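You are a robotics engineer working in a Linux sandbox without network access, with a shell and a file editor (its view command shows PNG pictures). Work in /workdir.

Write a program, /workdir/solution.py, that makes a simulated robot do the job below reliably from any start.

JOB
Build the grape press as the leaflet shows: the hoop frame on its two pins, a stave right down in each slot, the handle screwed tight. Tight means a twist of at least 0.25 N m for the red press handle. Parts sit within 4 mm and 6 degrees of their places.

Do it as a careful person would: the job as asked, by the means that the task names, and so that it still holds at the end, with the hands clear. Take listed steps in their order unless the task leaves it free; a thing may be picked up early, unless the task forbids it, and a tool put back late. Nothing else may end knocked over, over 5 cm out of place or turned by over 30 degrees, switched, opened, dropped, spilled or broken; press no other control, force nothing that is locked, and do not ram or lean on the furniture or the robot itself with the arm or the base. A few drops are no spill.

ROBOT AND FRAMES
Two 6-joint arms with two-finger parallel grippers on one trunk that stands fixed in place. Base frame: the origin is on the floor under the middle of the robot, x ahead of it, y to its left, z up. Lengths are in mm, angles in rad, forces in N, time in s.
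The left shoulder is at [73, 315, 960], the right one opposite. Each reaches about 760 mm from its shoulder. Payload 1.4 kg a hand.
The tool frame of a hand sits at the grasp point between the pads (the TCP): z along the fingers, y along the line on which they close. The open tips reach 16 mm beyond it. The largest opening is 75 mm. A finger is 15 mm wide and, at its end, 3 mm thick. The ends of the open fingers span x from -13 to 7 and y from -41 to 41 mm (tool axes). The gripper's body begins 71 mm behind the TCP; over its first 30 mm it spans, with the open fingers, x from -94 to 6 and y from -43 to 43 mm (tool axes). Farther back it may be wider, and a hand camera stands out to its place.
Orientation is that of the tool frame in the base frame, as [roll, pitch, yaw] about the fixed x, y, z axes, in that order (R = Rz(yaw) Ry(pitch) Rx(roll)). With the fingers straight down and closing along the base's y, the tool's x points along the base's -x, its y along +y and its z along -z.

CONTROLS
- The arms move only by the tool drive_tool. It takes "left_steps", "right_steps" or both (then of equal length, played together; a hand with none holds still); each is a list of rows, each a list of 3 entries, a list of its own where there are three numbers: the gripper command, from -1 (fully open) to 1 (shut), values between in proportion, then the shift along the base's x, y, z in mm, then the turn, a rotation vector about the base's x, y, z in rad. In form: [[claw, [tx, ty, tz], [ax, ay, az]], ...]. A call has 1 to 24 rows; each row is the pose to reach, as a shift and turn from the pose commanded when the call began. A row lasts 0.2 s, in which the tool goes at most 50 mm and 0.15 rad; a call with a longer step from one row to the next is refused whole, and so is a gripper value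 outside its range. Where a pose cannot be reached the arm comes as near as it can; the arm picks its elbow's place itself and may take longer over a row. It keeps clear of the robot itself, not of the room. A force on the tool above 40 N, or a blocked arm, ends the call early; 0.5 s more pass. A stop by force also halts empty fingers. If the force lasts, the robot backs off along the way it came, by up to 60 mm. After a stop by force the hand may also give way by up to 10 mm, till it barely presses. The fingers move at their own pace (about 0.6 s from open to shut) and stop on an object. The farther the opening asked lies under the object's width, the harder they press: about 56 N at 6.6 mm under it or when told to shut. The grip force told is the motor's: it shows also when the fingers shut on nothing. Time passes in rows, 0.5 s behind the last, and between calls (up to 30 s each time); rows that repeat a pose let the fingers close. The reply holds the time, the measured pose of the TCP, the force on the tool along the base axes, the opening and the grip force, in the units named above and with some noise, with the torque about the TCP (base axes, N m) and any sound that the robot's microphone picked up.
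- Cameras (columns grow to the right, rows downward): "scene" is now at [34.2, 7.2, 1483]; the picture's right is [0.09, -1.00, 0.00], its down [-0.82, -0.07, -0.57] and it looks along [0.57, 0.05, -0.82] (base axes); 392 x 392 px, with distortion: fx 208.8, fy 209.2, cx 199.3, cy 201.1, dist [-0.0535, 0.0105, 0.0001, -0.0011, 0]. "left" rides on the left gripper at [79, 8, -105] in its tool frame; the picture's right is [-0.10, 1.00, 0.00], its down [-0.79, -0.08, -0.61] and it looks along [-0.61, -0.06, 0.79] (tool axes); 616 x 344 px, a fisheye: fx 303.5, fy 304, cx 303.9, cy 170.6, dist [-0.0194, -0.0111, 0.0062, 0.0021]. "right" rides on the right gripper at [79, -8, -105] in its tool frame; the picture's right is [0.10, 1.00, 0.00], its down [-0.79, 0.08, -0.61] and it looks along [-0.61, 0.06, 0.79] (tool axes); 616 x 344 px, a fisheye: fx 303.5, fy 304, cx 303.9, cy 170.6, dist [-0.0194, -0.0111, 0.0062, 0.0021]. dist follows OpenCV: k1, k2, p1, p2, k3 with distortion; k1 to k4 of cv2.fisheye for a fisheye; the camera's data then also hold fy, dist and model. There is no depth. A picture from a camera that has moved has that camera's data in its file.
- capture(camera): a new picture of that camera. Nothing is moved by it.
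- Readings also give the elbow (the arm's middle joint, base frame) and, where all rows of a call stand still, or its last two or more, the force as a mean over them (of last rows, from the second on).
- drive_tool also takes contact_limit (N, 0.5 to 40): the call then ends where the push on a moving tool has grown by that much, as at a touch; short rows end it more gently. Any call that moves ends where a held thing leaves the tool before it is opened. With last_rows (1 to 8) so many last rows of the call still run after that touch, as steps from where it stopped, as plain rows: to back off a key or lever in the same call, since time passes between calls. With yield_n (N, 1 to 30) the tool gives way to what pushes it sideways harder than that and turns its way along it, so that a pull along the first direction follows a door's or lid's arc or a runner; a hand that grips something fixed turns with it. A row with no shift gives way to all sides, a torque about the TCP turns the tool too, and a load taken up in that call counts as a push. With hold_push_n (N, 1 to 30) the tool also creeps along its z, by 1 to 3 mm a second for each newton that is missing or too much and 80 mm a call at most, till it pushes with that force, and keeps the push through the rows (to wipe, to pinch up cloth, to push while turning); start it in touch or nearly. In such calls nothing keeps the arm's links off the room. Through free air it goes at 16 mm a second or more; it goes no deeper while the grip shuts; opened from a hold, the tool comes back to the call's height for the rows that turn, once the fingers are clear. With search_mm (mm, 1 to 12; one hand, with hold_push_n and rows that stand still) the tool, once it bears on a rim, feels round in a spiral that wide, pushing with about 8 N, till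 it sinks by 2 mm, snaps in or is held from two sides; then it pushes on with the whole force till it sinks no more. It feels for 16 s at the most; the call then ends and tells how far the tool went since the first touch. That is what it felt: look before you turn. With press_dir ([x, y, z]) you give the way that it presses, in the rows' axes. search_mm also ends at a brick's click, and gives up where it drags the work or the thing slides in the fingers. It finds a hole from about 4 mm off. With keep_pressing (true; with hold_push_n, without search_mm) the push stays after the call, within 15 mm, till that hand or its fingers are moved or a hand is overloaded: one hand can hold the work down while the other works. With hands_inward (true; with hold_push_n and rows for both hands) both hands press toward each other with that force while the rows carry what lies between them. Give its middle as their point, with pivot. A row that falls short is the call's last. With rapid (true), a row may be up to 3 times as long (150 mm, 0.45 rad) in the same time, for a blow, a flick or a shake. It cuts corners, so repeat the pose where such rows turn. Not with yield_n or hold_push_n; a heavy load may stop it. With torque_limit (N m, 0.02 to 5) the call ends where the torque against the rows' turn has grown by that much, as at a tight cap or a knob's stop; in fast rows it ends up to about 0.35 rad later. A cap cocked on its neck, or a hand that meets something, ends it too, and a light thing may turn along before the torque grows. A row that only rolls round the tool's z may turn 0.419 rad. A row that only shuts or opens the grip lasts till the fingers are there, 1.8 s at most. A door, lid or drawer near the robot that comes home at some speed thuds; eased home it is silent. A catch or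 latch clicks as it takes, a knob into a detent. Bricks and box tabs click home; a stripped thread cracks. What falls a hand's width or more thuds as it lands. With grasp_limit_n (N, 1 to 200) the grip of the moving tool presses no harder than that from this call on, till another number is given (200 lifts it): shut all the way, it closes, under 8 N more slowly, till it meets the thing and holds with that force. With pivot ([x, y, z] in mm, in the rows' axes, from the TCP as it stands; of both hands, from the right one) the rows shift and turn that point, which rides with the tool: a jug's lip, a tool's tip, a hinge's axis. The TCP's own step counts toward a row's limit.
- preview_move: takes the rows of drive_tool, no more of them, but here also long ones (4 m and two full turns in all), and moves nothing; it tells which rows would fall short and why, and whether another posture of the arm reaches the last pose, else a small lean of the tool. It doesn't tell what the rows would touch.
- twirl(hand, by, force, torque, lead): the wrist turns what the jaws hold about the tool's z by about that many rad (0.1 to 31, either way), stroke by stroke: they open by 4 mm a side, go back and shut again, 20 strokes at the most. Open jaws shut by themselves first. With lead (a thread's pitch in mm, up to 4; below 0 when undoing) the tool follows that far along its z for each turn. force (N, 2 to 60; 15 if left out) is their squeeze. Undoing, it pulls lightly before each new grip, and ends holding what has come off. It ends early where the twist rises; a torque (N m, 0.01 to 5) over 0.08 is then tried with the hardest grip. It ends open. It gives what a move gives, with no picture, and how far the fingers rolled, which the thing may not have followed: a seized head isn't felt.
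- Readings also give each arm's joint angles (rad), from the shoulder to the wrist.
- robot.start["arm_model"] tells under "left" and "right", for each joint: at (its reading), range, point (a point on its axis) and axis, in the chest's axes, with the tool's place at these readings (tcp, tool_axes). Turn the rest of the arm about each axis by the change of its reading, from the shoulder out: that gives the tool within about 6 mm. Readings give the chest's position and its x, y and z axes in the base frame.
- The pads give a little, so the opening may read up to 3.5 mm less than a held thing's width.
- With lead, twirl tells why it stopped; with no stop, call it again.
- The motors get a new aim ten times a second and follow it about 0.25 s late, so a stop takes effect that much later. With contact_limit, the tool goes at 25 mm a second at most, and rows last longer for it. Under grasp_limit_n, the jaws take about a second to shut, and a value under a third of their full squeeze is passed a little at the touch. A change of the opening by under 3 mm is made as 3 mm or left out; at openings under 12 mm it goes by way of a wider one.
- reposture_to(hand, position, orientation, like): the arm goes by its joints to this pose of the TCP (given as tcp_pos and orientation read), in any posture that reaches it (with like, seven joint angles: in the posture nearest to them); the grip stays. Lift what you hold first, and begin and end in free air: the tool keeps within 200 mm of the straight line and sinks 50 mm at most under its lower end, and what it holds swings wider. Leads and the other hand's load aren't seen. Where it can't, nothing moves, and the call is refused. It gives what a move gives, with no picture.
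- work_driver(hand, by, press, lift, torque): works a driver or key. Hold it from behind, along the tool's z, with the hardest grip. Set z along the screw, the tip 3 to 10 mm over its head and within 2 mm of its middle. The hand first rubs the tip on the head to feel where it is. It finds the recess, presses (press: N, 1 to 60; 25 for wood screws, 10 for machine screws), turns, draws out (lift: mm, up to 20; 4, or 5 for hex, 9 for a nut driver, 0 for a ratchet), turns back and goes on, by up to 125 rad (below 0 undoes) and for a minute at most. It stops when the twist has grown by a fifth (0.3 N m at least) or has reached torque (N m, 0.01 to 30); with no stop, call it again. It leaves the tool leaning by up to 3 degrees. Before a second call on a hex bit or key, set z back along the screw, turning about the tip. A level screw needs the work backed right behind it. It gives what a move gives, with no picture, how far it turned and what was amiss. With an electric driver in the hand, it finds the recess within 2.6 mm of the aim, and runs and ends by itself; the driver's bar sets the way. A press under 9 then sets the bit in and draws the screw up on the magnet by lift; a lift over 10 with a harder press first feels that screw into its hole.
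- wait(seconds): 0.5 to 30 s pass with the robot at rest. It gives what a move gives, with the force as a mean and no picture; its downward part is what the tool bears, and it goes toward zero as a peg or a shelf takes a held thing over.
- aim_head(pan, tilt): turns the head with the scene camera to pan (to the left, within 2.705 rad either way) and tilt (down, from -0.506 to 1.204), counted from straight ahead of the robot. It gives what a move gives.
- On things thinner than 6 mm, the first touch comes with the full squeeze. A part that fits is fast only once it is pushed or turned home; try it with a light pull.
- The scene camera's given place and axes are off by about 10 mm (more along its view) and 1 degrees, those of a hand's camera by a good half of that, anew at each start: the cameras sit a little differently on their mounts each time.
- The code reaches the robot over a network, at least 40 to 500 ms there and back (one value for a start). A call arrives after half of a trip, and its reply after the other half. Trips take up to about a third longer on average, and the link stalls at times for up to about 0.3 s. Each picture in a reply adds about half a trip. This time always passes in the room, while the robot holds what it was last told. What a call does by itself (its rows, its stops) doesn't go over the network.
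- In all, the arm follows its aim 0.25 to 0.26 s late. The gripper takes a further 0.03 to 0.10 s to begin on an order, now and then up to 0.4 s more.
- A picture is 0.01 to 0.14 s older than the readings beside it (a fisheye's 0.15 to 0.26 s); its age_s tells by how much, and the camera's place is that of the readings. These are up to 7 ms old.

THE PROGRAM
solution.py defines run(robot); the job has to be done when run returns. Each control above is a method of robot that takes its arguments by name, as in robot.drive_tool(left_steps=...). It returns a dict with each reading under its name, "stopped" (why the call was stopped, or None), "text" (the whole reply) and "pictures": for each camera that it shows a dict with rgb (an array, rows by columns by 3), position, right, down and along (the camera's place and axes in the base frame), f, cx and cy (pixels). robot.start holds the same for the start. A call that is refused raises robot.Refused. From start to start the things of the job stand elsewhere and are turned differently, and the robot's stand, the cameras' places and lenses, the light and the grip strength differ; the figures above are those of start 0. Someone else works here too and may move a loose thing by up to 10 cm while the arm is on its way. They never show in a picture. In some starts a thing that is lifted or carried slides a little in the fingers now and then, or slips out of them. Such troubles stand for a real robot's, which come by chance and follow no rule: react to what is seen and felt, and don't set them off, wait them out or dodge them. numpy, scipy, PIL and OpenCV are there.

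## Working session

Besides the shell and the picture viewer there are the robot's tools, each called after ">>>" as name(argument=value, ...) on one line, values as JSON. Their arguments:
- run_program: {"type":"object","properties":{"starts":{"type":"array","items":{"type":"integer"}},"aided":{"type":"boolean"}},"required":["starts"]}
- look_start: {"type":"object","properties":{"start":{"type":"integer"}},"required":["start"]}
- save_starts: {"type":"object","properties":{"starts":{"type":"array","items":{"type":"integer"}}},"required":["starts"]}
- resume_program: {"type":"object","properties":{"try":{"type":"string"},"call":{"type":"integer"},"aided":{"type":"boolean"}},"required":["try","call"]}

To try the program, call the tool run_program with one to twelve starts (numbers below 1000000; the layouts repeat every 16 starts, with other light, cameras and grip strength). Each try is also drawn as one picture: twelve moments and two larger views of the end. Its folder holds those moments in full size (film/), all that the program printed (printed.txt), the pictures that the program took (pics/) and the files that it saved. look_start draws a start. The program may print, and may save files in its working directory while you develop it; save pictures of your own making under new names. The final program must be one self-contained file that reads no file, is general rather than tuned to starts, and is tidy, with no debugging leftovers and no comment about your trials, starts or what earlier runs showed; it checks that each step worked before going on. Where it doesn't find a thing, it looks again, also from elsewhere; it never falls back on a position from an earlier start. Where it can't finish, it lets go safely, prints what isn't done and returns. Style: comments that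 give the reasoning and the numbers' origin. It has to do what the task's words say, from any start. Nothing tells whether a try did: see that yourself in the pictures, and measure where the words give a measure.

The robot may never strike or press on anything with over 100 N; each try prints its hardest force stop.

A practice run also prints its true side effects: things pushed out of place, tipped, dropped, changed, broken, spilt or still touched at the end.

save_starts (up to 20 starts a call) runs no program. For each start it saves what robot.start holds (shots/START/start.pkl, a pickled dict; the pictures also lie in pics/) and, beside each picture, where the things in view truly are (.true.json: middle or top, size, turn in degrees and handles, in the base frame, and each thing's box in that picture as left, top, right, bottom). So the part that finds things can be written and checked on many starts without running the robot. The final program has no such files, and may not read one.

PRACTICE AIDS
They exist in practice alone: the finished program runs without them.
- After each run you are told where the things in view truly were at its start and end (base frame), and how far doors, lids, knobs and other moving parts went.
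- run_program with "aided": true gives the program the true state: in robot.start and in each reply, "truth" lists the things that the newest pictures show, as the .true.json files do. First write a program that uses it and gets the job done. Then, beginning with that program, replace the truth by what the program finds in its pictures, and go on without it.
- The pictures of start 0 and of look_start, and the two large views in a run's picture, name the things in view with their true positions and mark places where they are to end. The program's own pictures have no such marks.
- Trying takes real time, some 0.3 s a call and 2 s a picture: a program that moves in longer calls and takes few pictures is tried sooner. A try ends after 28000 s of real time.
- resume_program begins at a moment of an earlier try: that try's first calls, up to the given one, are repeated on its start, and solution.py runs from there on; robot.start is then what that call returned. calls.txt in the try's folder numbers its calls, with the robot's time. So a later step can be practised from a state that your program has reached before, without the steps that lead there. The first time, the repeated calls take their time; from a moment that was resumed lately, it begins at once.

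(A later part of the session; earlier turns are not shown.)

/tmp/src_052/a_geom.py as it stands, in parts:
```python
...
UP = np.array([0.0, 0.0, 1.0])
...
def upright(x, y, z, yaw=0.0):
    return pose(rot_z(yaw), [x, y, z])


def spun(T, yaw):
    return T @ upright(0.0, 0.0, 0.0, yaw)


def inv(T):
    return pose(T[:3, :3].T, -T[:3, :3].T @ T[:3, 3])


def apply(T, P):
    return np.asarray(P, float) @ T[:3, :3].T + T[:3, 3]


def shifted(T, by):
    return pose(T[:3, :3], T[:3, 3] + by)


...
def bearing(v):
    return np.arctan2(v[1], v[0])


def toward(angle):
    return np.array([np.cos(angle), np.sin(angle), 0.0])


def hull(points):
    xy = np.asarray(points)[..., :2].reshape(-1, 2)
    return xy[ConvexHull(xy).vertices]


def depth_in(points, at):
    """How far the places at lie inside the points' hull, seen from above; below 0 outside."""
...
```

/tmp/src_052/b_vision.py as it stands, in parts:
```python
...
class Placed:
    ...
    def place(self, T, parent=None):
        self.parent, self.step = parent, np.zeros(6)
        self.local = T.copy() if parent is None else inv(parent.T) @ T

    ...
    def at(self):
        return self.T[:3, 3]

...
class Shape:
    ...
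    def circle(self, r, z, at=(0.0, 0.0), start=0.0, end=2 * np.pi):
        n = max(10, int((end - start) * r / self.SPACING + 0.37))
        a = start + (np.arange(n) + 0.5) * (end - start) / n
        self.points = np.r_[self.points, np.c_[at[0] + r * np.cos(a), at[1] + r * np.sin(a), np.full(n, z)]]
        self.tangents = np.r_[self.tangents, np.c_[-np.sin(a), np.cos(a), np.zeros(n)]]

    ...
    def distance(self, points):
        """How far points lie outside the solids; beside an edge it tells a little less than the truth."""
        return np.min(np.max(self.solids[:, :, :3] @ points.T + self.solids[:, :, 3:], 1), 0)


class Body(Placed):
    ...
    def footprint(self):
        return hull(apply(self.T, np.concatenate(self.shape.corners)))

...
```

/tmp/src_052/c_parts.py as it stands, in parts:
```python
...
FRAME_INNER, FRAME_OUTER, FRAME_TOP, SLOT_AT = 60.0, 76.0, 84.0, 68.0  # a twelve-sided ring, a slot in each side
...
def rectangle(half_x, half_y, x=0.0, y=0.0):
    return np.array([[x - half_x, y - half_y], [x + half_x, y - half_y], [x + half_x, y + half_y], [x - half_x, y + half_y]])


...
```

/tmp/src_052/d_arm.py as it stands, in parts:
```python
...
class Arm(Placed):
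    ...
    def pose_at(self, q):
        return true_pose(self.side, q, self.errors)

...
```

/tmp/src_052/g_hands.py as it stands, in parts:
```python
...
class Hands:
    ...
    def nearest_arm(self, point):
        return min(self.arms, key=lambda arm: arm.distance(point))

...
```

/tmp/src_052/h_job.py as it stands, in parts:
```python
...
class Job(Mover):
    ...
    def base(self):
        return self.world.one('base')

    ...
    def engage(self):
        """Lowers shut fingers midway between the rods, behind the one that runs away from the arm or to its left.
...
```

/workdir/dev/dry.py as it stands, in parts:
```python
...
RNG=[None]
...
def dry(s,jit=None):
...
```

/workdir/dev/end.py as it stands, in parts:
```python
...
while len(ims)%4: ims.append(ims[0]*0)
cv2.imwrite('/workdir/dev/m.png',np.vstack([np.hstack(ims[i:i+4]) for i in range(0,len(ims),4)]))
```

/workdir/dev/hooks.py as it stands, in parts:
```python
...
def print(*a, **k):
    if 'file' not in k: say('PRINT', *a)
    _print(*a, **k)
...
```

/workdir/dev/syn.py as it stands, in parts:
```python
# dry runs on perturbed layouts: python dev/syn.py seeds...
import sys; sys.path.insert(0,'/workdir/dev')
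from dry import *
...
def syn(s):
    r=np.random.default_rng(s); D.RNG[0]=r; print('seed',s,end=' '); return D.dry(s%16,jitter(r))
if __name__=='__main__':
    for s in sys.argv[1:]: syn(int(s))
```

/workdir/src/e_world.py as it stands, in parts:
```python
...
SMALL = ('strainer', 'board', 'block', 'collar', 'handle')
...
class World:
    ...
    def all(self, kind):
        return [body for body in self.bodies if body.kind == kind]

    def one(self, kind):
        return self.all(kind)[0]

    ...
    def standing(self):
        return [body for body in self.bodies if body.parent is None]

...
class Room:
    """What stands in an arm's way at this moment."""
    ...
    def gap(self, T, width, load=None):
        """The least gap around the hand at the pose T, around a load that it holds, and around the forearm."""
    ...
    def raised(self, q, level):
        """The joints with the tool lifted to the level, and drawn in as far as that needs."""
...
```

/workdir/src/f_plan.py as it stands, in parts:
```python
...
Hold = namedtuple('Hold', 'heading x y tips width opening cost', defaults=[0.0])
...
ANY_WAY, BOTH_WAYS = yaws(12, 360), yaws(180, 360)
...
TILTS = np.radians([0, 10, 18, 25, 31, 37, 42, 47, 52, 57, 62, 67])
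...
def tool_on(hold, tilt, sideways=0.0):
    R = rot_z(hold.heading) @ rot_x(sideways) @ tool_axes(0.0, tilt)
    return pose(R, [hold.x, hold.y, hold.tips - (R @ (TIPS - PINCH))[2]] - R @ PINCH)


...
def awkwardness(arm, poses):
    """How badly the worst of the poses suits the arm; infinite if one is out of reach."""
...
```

```bash
sleep 560; cat /tmp/s?.txt | wc -l; grep -h -E '!!|Error|LIMIT|BAD|NOW' /tmp/s?.txt | sed -E 's/^(seed [0-9]+ [0-9]+ [0-9]+s).*(L[0-9]+ R[0-9]+).*(.{110})$/\1 \2 \3/' | cut -c1-220
```

```text
203
seed 1020 12 12s L474 R402 5/0.86(0.67) stL25/0.64(0.59) stL25/0.60(0.63) stL31/0.75 NOW(0.61) coR31/0.32(0.99) haR18/1.06(0.46) crankR40
seed 1084 12 10s L491 R398 68) stL31/1.00 w390/0.9(0.56) stL25/0.64(0.60) stL31/0.61 NOW(0.59) coR42/0.43(0.86) haR10/0.86(0.34) crankR40
seed 1100 12 11s L490 R384 5/0.79(0.70) stL25/0.90(0.57) stL25/0.63(0.59) stL31/0.61 NOW(0.73) coR25/0.45(0.85) haR10/0.95(0.37) crankR40
seed 1164 12 3s L485 R515 0.45) blR25/0.46(0.37) [block L t37 roll-15 lw0.34 [-27.  42.]] !!block 3: no grip gets a block to its place!!
seed 1180 12 3s L499 R507 l-0 lw0.13 [-70.  28.]] [block L t31 roll-0 lw0.53 [-58.  48.]] !!block 3: no grip gets a block to its place!!
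seed 1001 9 4s L846 R392 0.35(0.95) blR18/0.78(0.42) blR10/0.52>T(0.26) blR10/0.74(0.46) !!block 3: no grip gets a block to its place!!
seed 1019 11 3s L558 R468 R42/0.49(1.19) blR25/0.73(0.44) blR18/0.80(0.44) blR25/0.38(0.44) !!frame: no grip gets a frame to its place!!
seed 1025 1 8s [base L t18 roll12 lw0.67 [-96.  24.]] L527 R668 | [strainer R t42 roll0 lw0.13 [-48. -12.]] !!strainer: no grip gets a strainer to its place!!
seed 1033 9 3s L792 R368 8/0.98(0.70) boR18/0.59(0.65) blR10/0.66(0.19) blR10/0.64(0.50) !!block 3: no grip gets a block to its place!!
seed 1041 1 11s L528 R646 5(0.43) [board R t42 roll0 lw0.30 [-75.   8.]] boR52/0.77(0.39) !!block 1: no grip gets a block to its place!!
seed 1065 9 8s L850 R393 2(0.53) stR25/0.59(0.76) stR57/0.64 w450/0.3(0.59) stR25/0.68(0.72) coR10/0.91(0.46) haR10/0.87(0.37) crankR40
seed 1083 11 4s L542 R482 R37/0.49(1.03) blR31/1.01(0.44) blR18/0.49(0.41) blR31/1.10(0.44) !!frame: no grip gets a frame to its place!!
seed 1097 9 3s L792 R362 8/0.92(0.70) boR42/0.47(0.76) blR10/0.67(0.17) blR10/0.71(0.17) !!block 3: no grip gets a block to its place!!
seed 1105 1 4s L516 R650 1/0.35(0.38) blR47/1.02(0.26) blR31/0.28>T(0.73) blL37/0.84(0.54) !!frame: no grip gets a frame to its place!!
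seed 1129 9 3s L791 R362 8/0.88(0.70) boR47/0.27(0.66) blR10/0.63(0.20) blR10/0.64(0.50) !!block 3: no grip gets a block to its place!!
seed 1169 1 0s !!base: there is no room for the block that is in the way of the base!!
seed 1177 9 2s L796 R347 8/0.52(0.71) boR10/0.48(0.49) blR10/0.91(0.44) blR10/0.73(0.17) !!block 3: no grip gets a block to its place!!
seed 1185 1 5s L512 R627 t25 roll3 lw0.40 [-61. -44.]] blR18/0.43>T(0.48) blL31/0.54(0.36) !!frame: no grip gets a frame to its place!!
```

```bash
cd /workdir && grep -h -A12 Traceback /tmp/s?.txt | tail -13 | cut -c1-200; grep -hv '^seed' /tmp/s?.txt | head -5 | cut -c1-200; cat > /tmp/t2.py <<'E'
import sys,io,contextlib; sys.path.insert(0,'/workdir/dev')
from syn import *
ims=[]
for s in map(int,sys.argv[1:]):
    with contextlib.redirect_stdout(io.StringIO()) as o: job=syn(s)
    w=job.world; im=np.full((500,400,3),255,np.uint8)[:330]; im=np.full((330,520,3),255,np.uint8)
    px=lambda P:np.c_[260-P[:,1]/3,300-P[:,0]/3].round().astype(np.int32)
    cv2.polylines(im,[px(hull(job.top))],1,(150,150,0))
    for a in job.arms:
        for r in (62,430,520,680): cv2.circle(im,tuple(map(int,px(a.axis[None])[0])),r//3,(200,200,200))
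    cv2.polylines(im,[px(rectangle(184,448))],1,(0,0,0))
    for b in w.standing():
        cv2.polylines(im,[px(b.footprint())],1,(0,0,200)); cv2.putText(im,b.kind[:2]+'%.0f'%job.nearest_arm(b.at).distance(b.at),tuple(map(int,px(b.at[None])[0]-[15,0])),0,.35,(0,0,0))
    cv2.putText(im,str(s)+' '+o.getvalue().split('!!')[-2][:30] if '!!' in o.getvalue() else str(s),(5,15),0,.5,(255,0,0)); ims.append(im)
while len(ims)%3: ims.append(ims[0]*0)
cv2.imwrite('/workdir/dev/m.png',np.vstack([np.hstack(ims[i:i+3]) for i in range(0,len(ims),3)]))
E
python /tmp/t2.py 1164 1180 1001 1033 1019 1083 1105 1025 1041 1169 1185 1177
```

```text
37_start100 T31 ok | W31 ok | W25 ok | W31 ok | T25 ok | T25 ok | T25 ok | W18 ok | W18 ok | W25 ok | T18 ok | T25 ok
37_start101 W25 ok | T25 ok | T31 ok | W47 ok | W42 ok | W42 ok | W42 ok | W52 ok | T25 ok | W37 ok | W25 ok | W25 ok
37_start102 W47 ok | W42 ok | W42 ok | W42 ok | W47 ok | T25 ok | W37 ok | W25 ok | W25 ok | W31 ok | T25 ok | T31 ok
37_start104 W47 x x x x ok | W42 ok | T37 ok | W42 ok | W42 ok | W47 x ok | T25 ok | W37 x x x ok | W25 ok | W25 ok | W25 ok | T25 ok | T31 ok
37_start105 T42 x x x ok | T37 x x x ok | T42 x x x ok | T37 x x x ok | W52 ok
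```

View /workdir/dev/m.png

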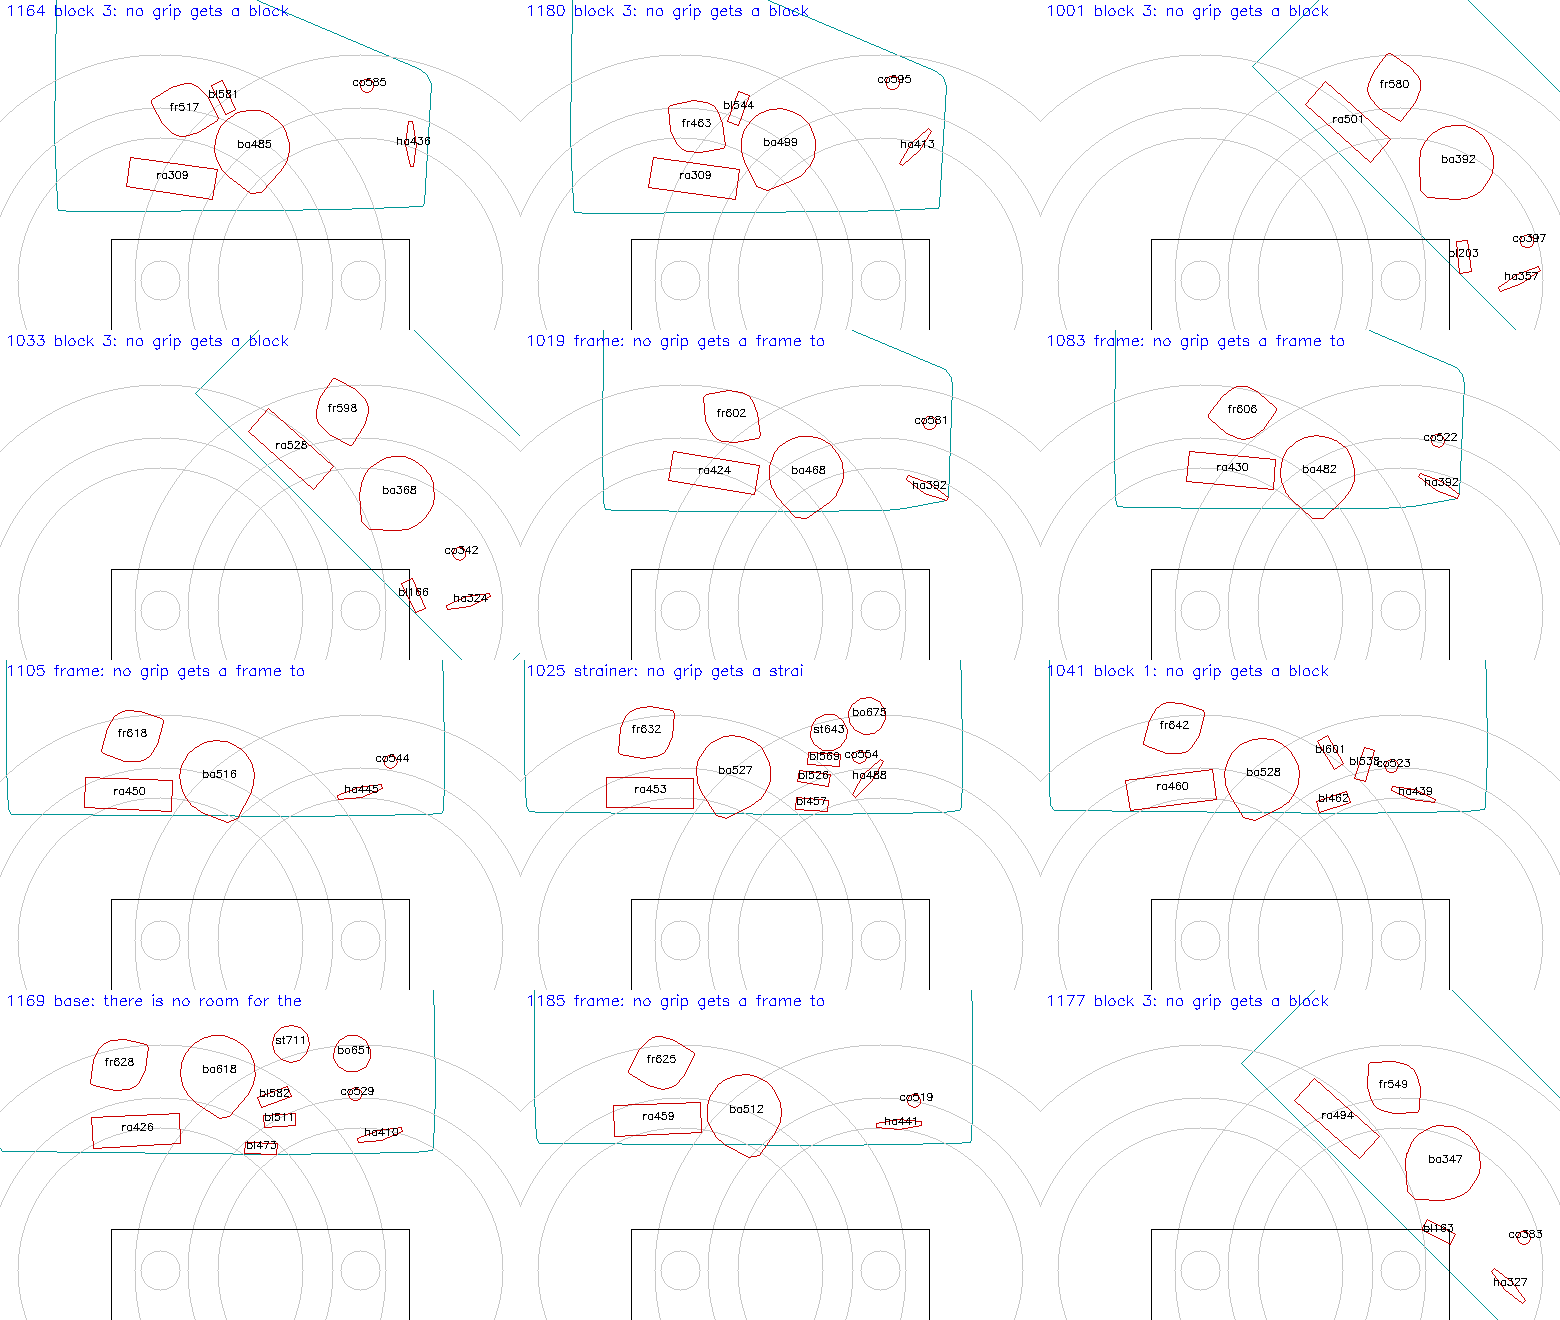

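```bash
cd /workdir && rm -f /tmp/s?.txt; cat > dev/map.py <<'E'
import sys,io,contextlib; sys.path.insert(0,'/workdir/dev')
from syn import *
def draw(job,title,k=4):
    w=job.world; im=np.full((1000//k,1560//k,3),255,np.uint8)
    px=lambda P:np.c_[(780-P[:,1])/k,(900-P[:,0])/k].round().astype(np.int32)
    cv2.polylines(im,[px(hull(job.top))],1,(150,150,0))
    for a in job.arms:
        for r in (62,520,680): cv2.circle(im,tuple(map(int,px(a.axis[None])[0])),r//k,(200,200,200))
    cv2.polylines(im,[px(rectangle(184,448))],1,(0,0,0))
    for b in w.standing():
        cv2.polylines(im,[px(b.footprint())],1,(0,0,200)); cv2.putText(im,'%.0f'%job.nearest_arm(b.at).distance(b.at),tuple(map(int,px(b.at[None])[0]-[10,-3])),0,.3,(0,0,0))
    cv2.putText(im,title,(5,15),0,.45,(255,0,0)); return im
def sheet(ims,n=4):
    while len(ims)%n: ims.append(ims[0]*0)
    cv2.imwrite('/workdir/dev/m.png',np.vstack([np.hstack(ims[i:i+n]) for i in range(0,len(ims),n)]))
if __name__=='__main__':
    ims=[]
    for s in map(int,sys.argv[1:]):
        if s<16:
            def stop(job): ims.append(draw(job,str(s))); raise KeyError
            with contextlib.suppress(KeyError): D.dry(s,stop)
            continue
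        with contextlib.redirect_stdout(io.StringIO()) as o: job=syn(s)
        ims.append(draw(job,str(s)+' '+o.getvalue().split('!!')[-2][:30] if '!!' in o.getvalue() else str(s)))
    sheet(ims)
E
python dev/map.py $(seq 0 15)
```

```text
(no output)
```

View /workdir/dev/m.png

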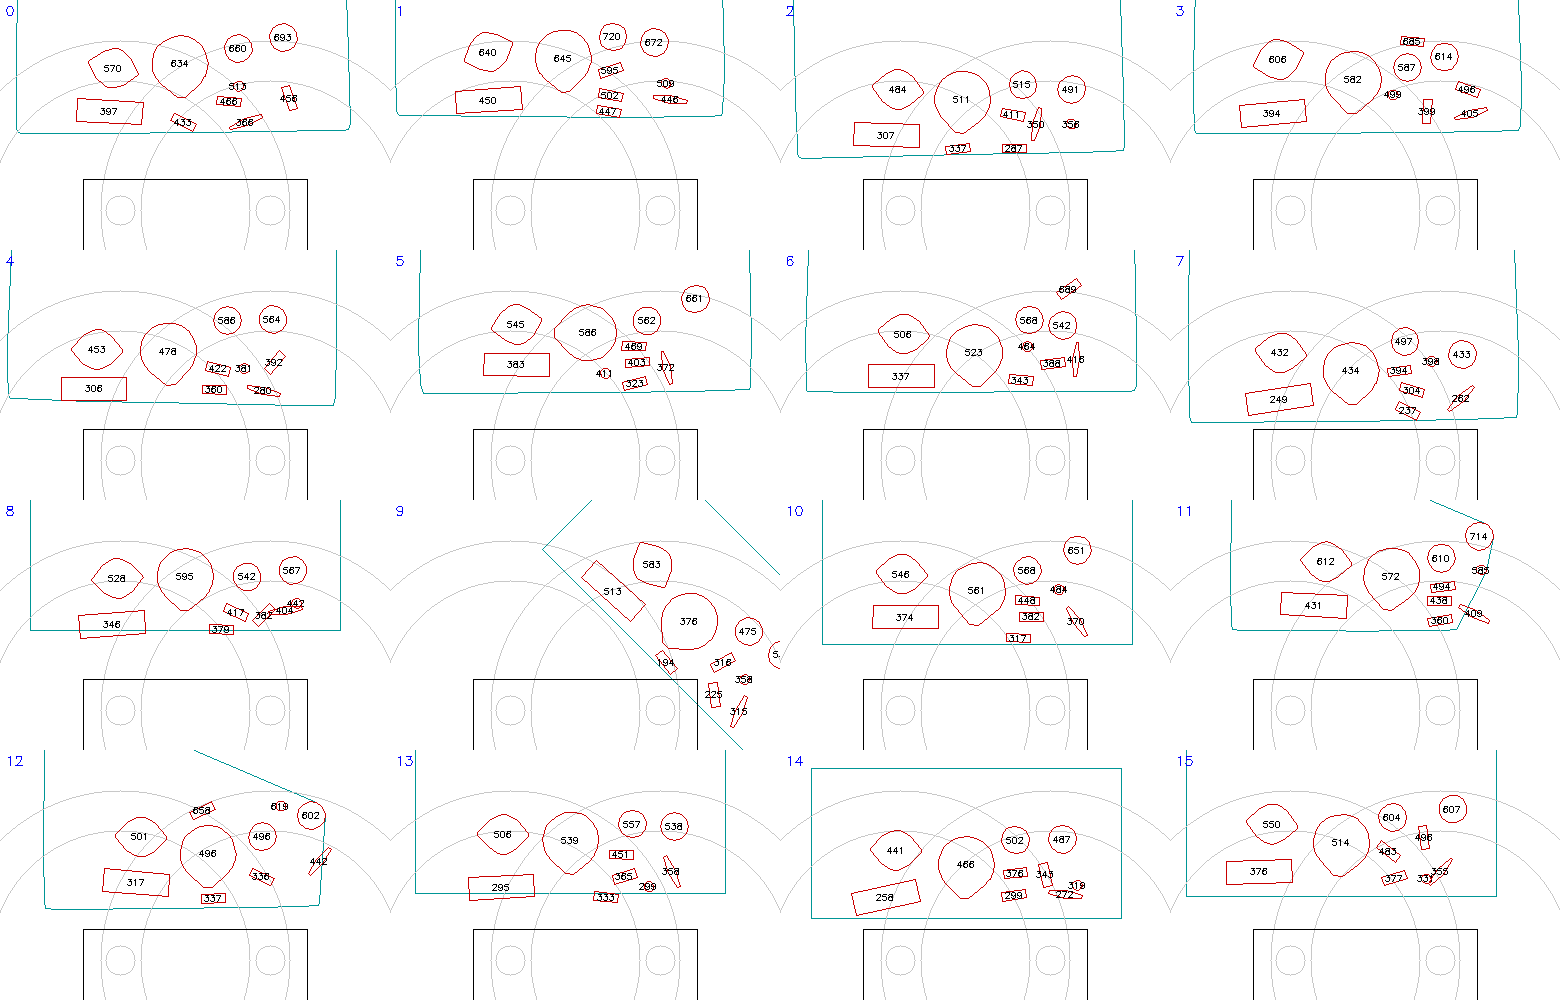

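```bash
cd /workdir && cat > dev/syn.py <<'E'
# dry runs on made-up layouts (arrangement seed%16, random stand): python dev/syn.py seeds...
import sys; sys.path.insert(0,'/workdir/dev')
from dry import *
import dry as D
def jitter(r,s):
    def jit(job):
        w=job.world; B=w.standing(); base=w.one('base')
        F=upright(*base.at[:2],0,np.radians(-45) if s==9 else 0)
        for b in B: b.place(inv(F)@b.T)
        near=min(b.footprint()[:,0].min() for b in B)-r.uniform(5,25); near=min(near,-225)
        top=np.array([[near,-660],[near,640],[400,640],[400,-660]])
        if r.random()<.1: base.place(spun(base.T,r.choice([-1,1,2])*np.pi/2))
        for b in B:
            T=b.T; stray=b.kind in SMALL and r.random()<.1
            for _ in range(30):
                sg=130 if stray else 20 if b.kind in SMALL else 8
                yaw={'base':.06,'rack':.05,'frame':.12}.get(b.kind,3 if stray else .2)
                b.place(spun(shifted(T,np.r_[r.normal(0,sg,2),0]),r.normal(0,yaw)))
                if b.at[0]<200 and depth_in(top,b.footprint()).min()>5 and all(depth_in(o.footprint()[:,None]-b.footprint(),np.zeros(2))<-15 for o in B if o is not b): break
            else: b.place(T)
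        Ts=[b.T for b in B]
        while True:
            if r.random()<.12: a=r.choice([-45,-30,30,45])*np.pi/180; F=upright(*(r.uniform(420,600)*toward(a+r.normal(0,.1)))[:2],0,a)
            else: F=upright(r.uniform(415,670),r.normal(20,70),0,0)
            for b,T in zip(B,Ts): b.place(F@T)
            d=[job.nearest_arm(b.at).distance(b.at) for b in B]; job.top=apply(F,np.c_[top,np.zeros(4)])[:,:2]
            if max(d)<725 and min(d)>190 and depth_in(job.top,rectangle(174,438)).max()<0 and max(d[B.index(w.one(k))] for k in('base','frame'))<655: break
        w.ahead=bearing(base.at); job.back=base.at@toward(w.ahead)+20
    return jit
def syn(s):
    r=np.random.default_rng(s); D.RNG[0]=r; print('seed',s,end=' '); return D.dry(s%16,jitter(r,s%16))
if __name__=='__main__':
    for s in sys.argv[1:]:
        try: syn(int(s))
        except Exception: print('!!crash: %s!!'%traceback.format_exc()[-300:].replace('\n',' '),flush=True)
E
cat > dev/sy.sh <<'E'
#!/bin/bash
# dev/sy.sh seeds... : made-up layouts on two cores; failures only. details /tmp/sy?.txt
cd /workdir; A=(); B=(); i=0; for s in "$@"; do if ((i++ % 2)); then A+=($s); else B+=($s); fi; done
export OMP_NUM_THREADS=1 OPENBLAS_NUM_THREADS=1
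python dev/syn.py "${A[@]}" > /tmp/sy1.txt 2>&1 & python dev/syn.py "${B[@]}" > /tmp/sy2.txt 2>&1; wait
cat /tmp/sy?.txt | wc -l; grep -h -E '!!' /tmp/sy?.txt | sed -E 's/^seed ([0-9]+) .*!!(.+)!!$/\2: \1/' | sort | awk -F': ' '{k=$1": "$2; a[k]=a[k]" "$NF} END{for(k in a) print k a[k]}' | sort | cut -c1-250
for p in LIMIT BAD NOW; do echo $p $(grep -h $p /tmp/sy?.txt | cut -d' ' -f2); done
E
chmod +x dev/sy.sh; dev/sy.sh $(seq 2000 2191)
```

```text
Still running in the background as job /tmp/bash_jobs.1000/fa2cd1d16b8d (pid 6662).
```

```bash
cat /tmp/bash_jobs.1000/fa2cd1d16b8d/stdout; cd /workdir; python dev/map.py $(grep -h '!!' /tmp/sy?.txt | cut -d' ' -f2 | sort | head -20)
```

```text
192
base: there is no room for the block that is in the way of the base 2021 2189
block 1: no grip gets a block to its place 2003 2050
block 3: no grip gets a block to its place 2060 2061 2076 2140 2172
frame: no grip gets a frame to its place 2087 2145 2183
handle tight: no clear way for the right arm 2037
LIMIT
BAD
NOW 2069 2103 2032 2116
```

View /workdir/dev/m.png

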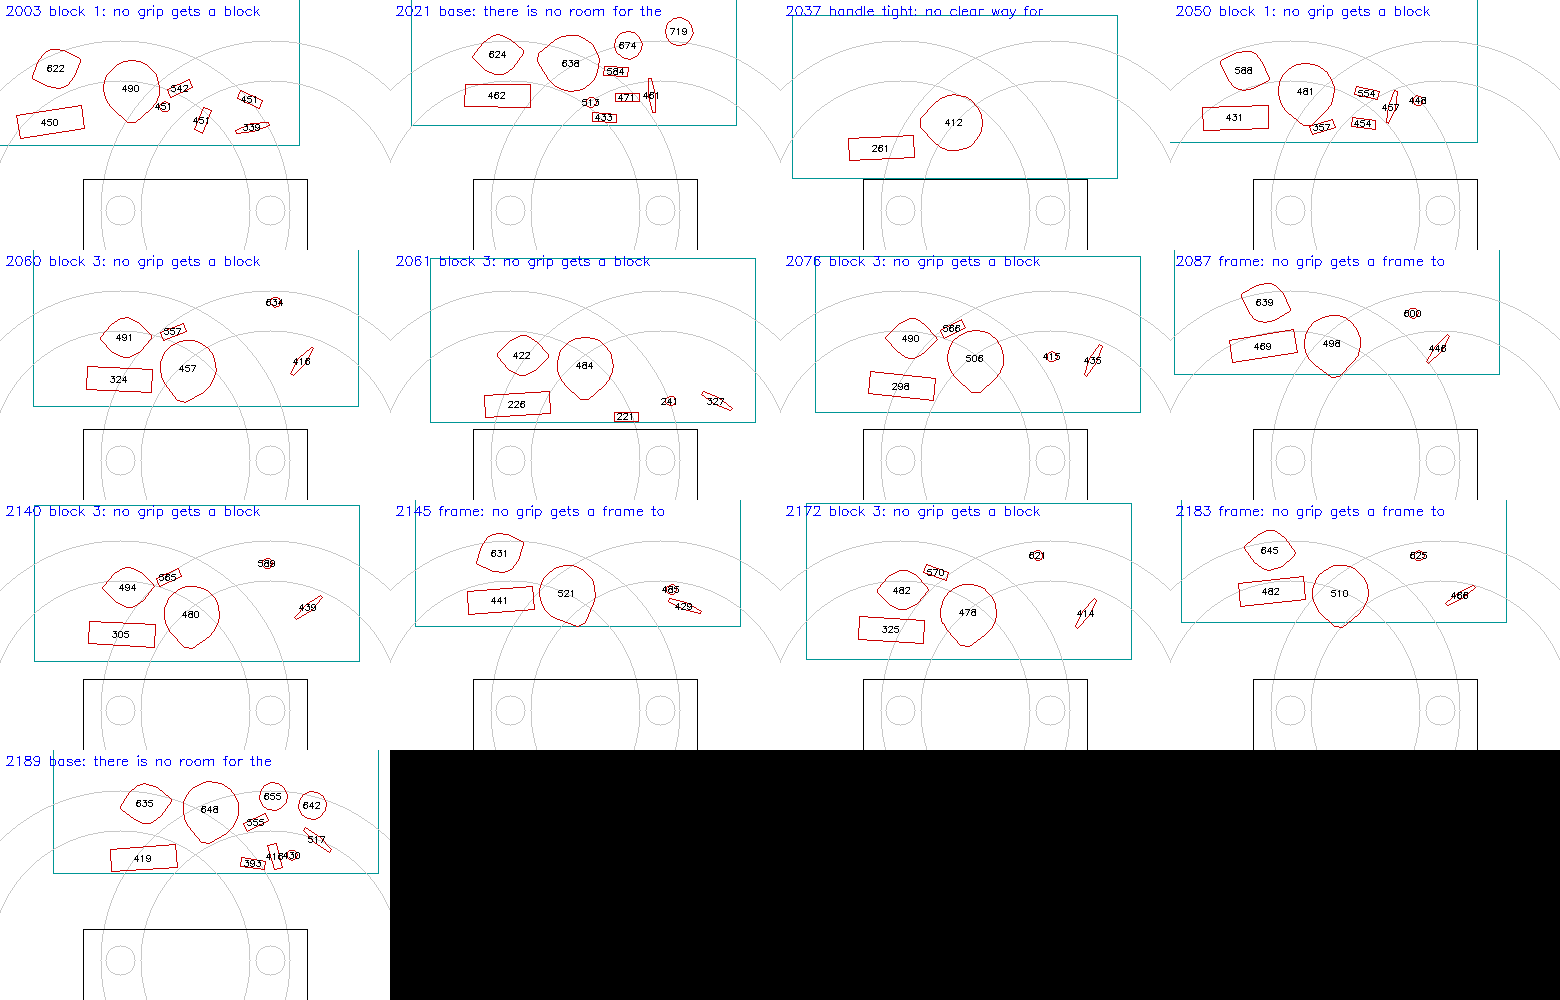

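```bash
cd /workdir && cat > /tmp/t3.py <<'E'
import sys,io,contextlib; sys.path.insert(0,'/workdir/dev')
from syn import *
with contextlib.redirect_stdout(io.StringIO()) as o: job=syn(2037)
print(o.getvalue()[-130:]); w=job.world
print([(a.side,a in job.parked,a.at,np.round(a.q,2),a.distance(job.base.at)) for a in job.arms])
_r=Room.route
def route(self,goal,width,pace=35.):
    print('route',self.arm.side,[self.gap(self.arm.pose_at(q),width,self.arm.load) for q in (self.arm.aim,goal)],width,np.round(goal,2),self.arm.pose_at(goal)[:3,3])
    for z in (960,980,1000,1020,1060): print(z,[round(self.gap(self.arm.pose_at(self.raised(q,z)),width),1) for q in (self.arm.aim,goal)])
    return _r(self,goal,width,pace)
Room.route=route
try: job.engage()
except Setback as e: print(e)
Room.route=_r
for s in (2087,2145,2183):
    with contextlib.redirect_stdout(io.StringIO()) as o: job=syn(s)
    w=job.world; fr=w.one('frame'); arm=w.arms[0]; room=Room(w,arm,ignore=[fr,*w.arms])
    print(s,np.degrees(fr.yaw),np.degrees(bearing(fr.at-arm.axis)))
    for an in range(0,180,15):
      for way in (-90,90):
        h=Hold(np.radians(an+way), *((SLOT_AT+1.7*(an%90==0)) * toward(np.radians(an))[:2]), 63.0, 16.0, 28.0+3*(an%90==0)); a=[]
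        for t in TILTS:
            Gm=tool_on(h,t)
            for turn in BOTH_WAYS:
                P=[shifted(spun(fr.T,turn)@Gm,l*UP) for l in (0,25,55)]
                if awkwardness(arm,P)<9: a.append((round(np.degrees(t)),round(min(room.gap(T,h.opening) for T in P))))
        if a: print('  ',an,way,a)
E
python /tmp/t3.py 2>&1 | cut -c1-220
```

```text
90/0.9(0.42) stL18/0.69(0.54) stL18/0.77(0.60) coR31/0.80(0.68) haR18/0.56(0.04) !!handle tight: no clear way for the right arm!!

[('left', True, array([  74. ,  529.6, 1020. ]), array([1.5, 0. , 1.6, 1.5, 0. , 0. ]), np.float64(411.6508140539144)), ('right', False, array([409.3,  84.1, 945.1]), array([ 1. ,  0.9,  0.7,  1.4, -0.3,  1.8]), np.float
route right [np.float64(7.748618537508708), 25.0] 47.0 [-1.2  0.   1.6  1.5 -0.   0. ] [ 132.5 -518.3 1020. ]
960 [np.float64(7.0), 25.0]
980 [25.0, 25.0]
1000 [25.0, 25.0]
1020 [25.0, 25.0]
1060 [25.0, 25.0]
no clear way for the right arm
2087 -108.2680993906495 8.91656176302483
   0 -90 [(57, 12), (62, 2), (67, 0)]
   0 90 [(37, -17), (42, -14), (47, -12), (52, -11), (57, -11), (62, -12), (67, -14)]
   15 -90 [(47, -16), (52, -17), (57, -17), (62, -16), (67, -14)]
   15 90 [(42, -16), (47, -14), (52, -13), (57, -15), (62, -14), (67, -19)]
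   30 -90 [(42, -23), (47, -21), (52, -20), (57, -20), (62, -22), (67, -23)]
   30 90 [(42, -27), (47, -26), (52, -25), (57, -25), (62, -26), (67, -28)]
   45 -90 [(37, -18), (42, -14), (47, -12), (52, -11), (57, -13), (62, -12), (67, -16)]
   45 90 [(52, 0), (57, 0), (62, -1), (67, -12)]
   60 -90 [(37, -19), (42, -17), (47, -15), (52, -14), (57, -14), (62, -15), (67, -16)]
   60 90 [(62, 10), (67, 12)]
   75 -90 [(37, -23), (42, -27), (47, -28), (52, -27), (57, -27), (62, -28), (67, -27)]
   90 -90 [(47, -6), (52, -5), (57, -5), (62, -6), (67, -12)]
   150 90 [(42, -18), (47, -20), (52, -21), (57, -21), (62, -20), (67, -18)]
   165 90 [(37, -23), (42, -24), (47, -22), (52, -21), (57, -21), (62, -22), (67, -24)]
2145 -66.13166048602446 3.7156434406760748
   0 -90 [(37, -23), (42, -26), (47, -24), (52, -23), (57, -23), (62, -24), (67, -26)]
   0 90 [(52, 11), (57, 6), (62, 2), (67, 2)]
   15 -90 [(37, -23), (42, -23), (47, -22), (52, -22), (57, -22), (62, -22), (67, -23)]
   15 90 [(62, 7), (67, 9)]
   30 -90 [(37, -16), (42, -19), (47, -20), (52, -21), (57, -21), (62, -20), (67, -19)]
   45 -90 [(47, 2), (52, 1), (57, 1), (62, 2), (67, -12)]
   90 90 [(57, 12), (62, 2), (67, -1)]
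   105 90 [(37, -9), (42, -11), (47, -12), (52, -13), (57, -13), (62, -12), (67, -12)]
   120 -90 [(67, 18)]
   120 90 [(37, -22), (42, -26), (47, -28), (52, -27), (57, -27), (62, -28), (67, -26)]
   135 -90 [(52, 25), (57, 15), (62, 12), (67, 14)]
   135 90 [(37, -23), (42, -25), (47, -23), (52, -22), (57, -22), (62, -23), (67, -25)]
   150 -90 [(47, -1), (52, -2), (57, -2), (62, -1), (67, -12)]
   150 90 [(37, -20), (42, -24), (47, -26), (52, -27), (57, -27), (62, -26), (67, -24)]
   165 -90 [(42, -17), (47, -20), (52, -21), (57, -21), (62, -20), (67, -18)]
   165 90 [(42, -7), (47, -10), (52, -11), (57, -11), (62, -10), (67, -12)]
2183 -97.65229527076615 7.2715007669642455
   0 -90 [(52, -18), (57, -18), (62, -17), (67, -18)]
   0 90 [(42, -8), (47, -6), (52, -5), (57, -9), (62, -9), (67, -12)]
   15 -90 [(47, -15), (52, -14), (57, -16), (62, -16), (67, -22)]
   15 90 [(47, -18), (52, -17), (57, -17), (62, -18), (67, -20)]
   30 -90 [(42, -8), (47, -6), (52, -5), (57, -8), (62, -9), (67, -12)]
   30 90 [(52, -18), (57, -18), (62, -17), (67, -15)]
   45 -90 [(37, -12), (42, -9), (47, -7), (52, -6), (57, -6), (62, -7), (67, -12)]
   45 90 [(62, 2), (67, 1)]
   60 -90 [(42, -21), (47, -19), (52, -18), (57, -18), (62, -19), (67, -21)]
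   75 -90 [(47, -27), (52, -27), (57, -27), (62, -27), (67, -28)]
   135 90 [(47, -21), (52, -20), (57, -20), (62, -21), (67, -23)]
   150 90 [(42, -18), (47, -17), (52, -16), (57, -16), (62, -17), (67, -18)]
   165 -90 [(62, 2), (67, -5)]
   165 90 [(37, -11), (42, -8), (47, -6), (52, -7), (57, -7), (62, -7), (67, -12)]
```

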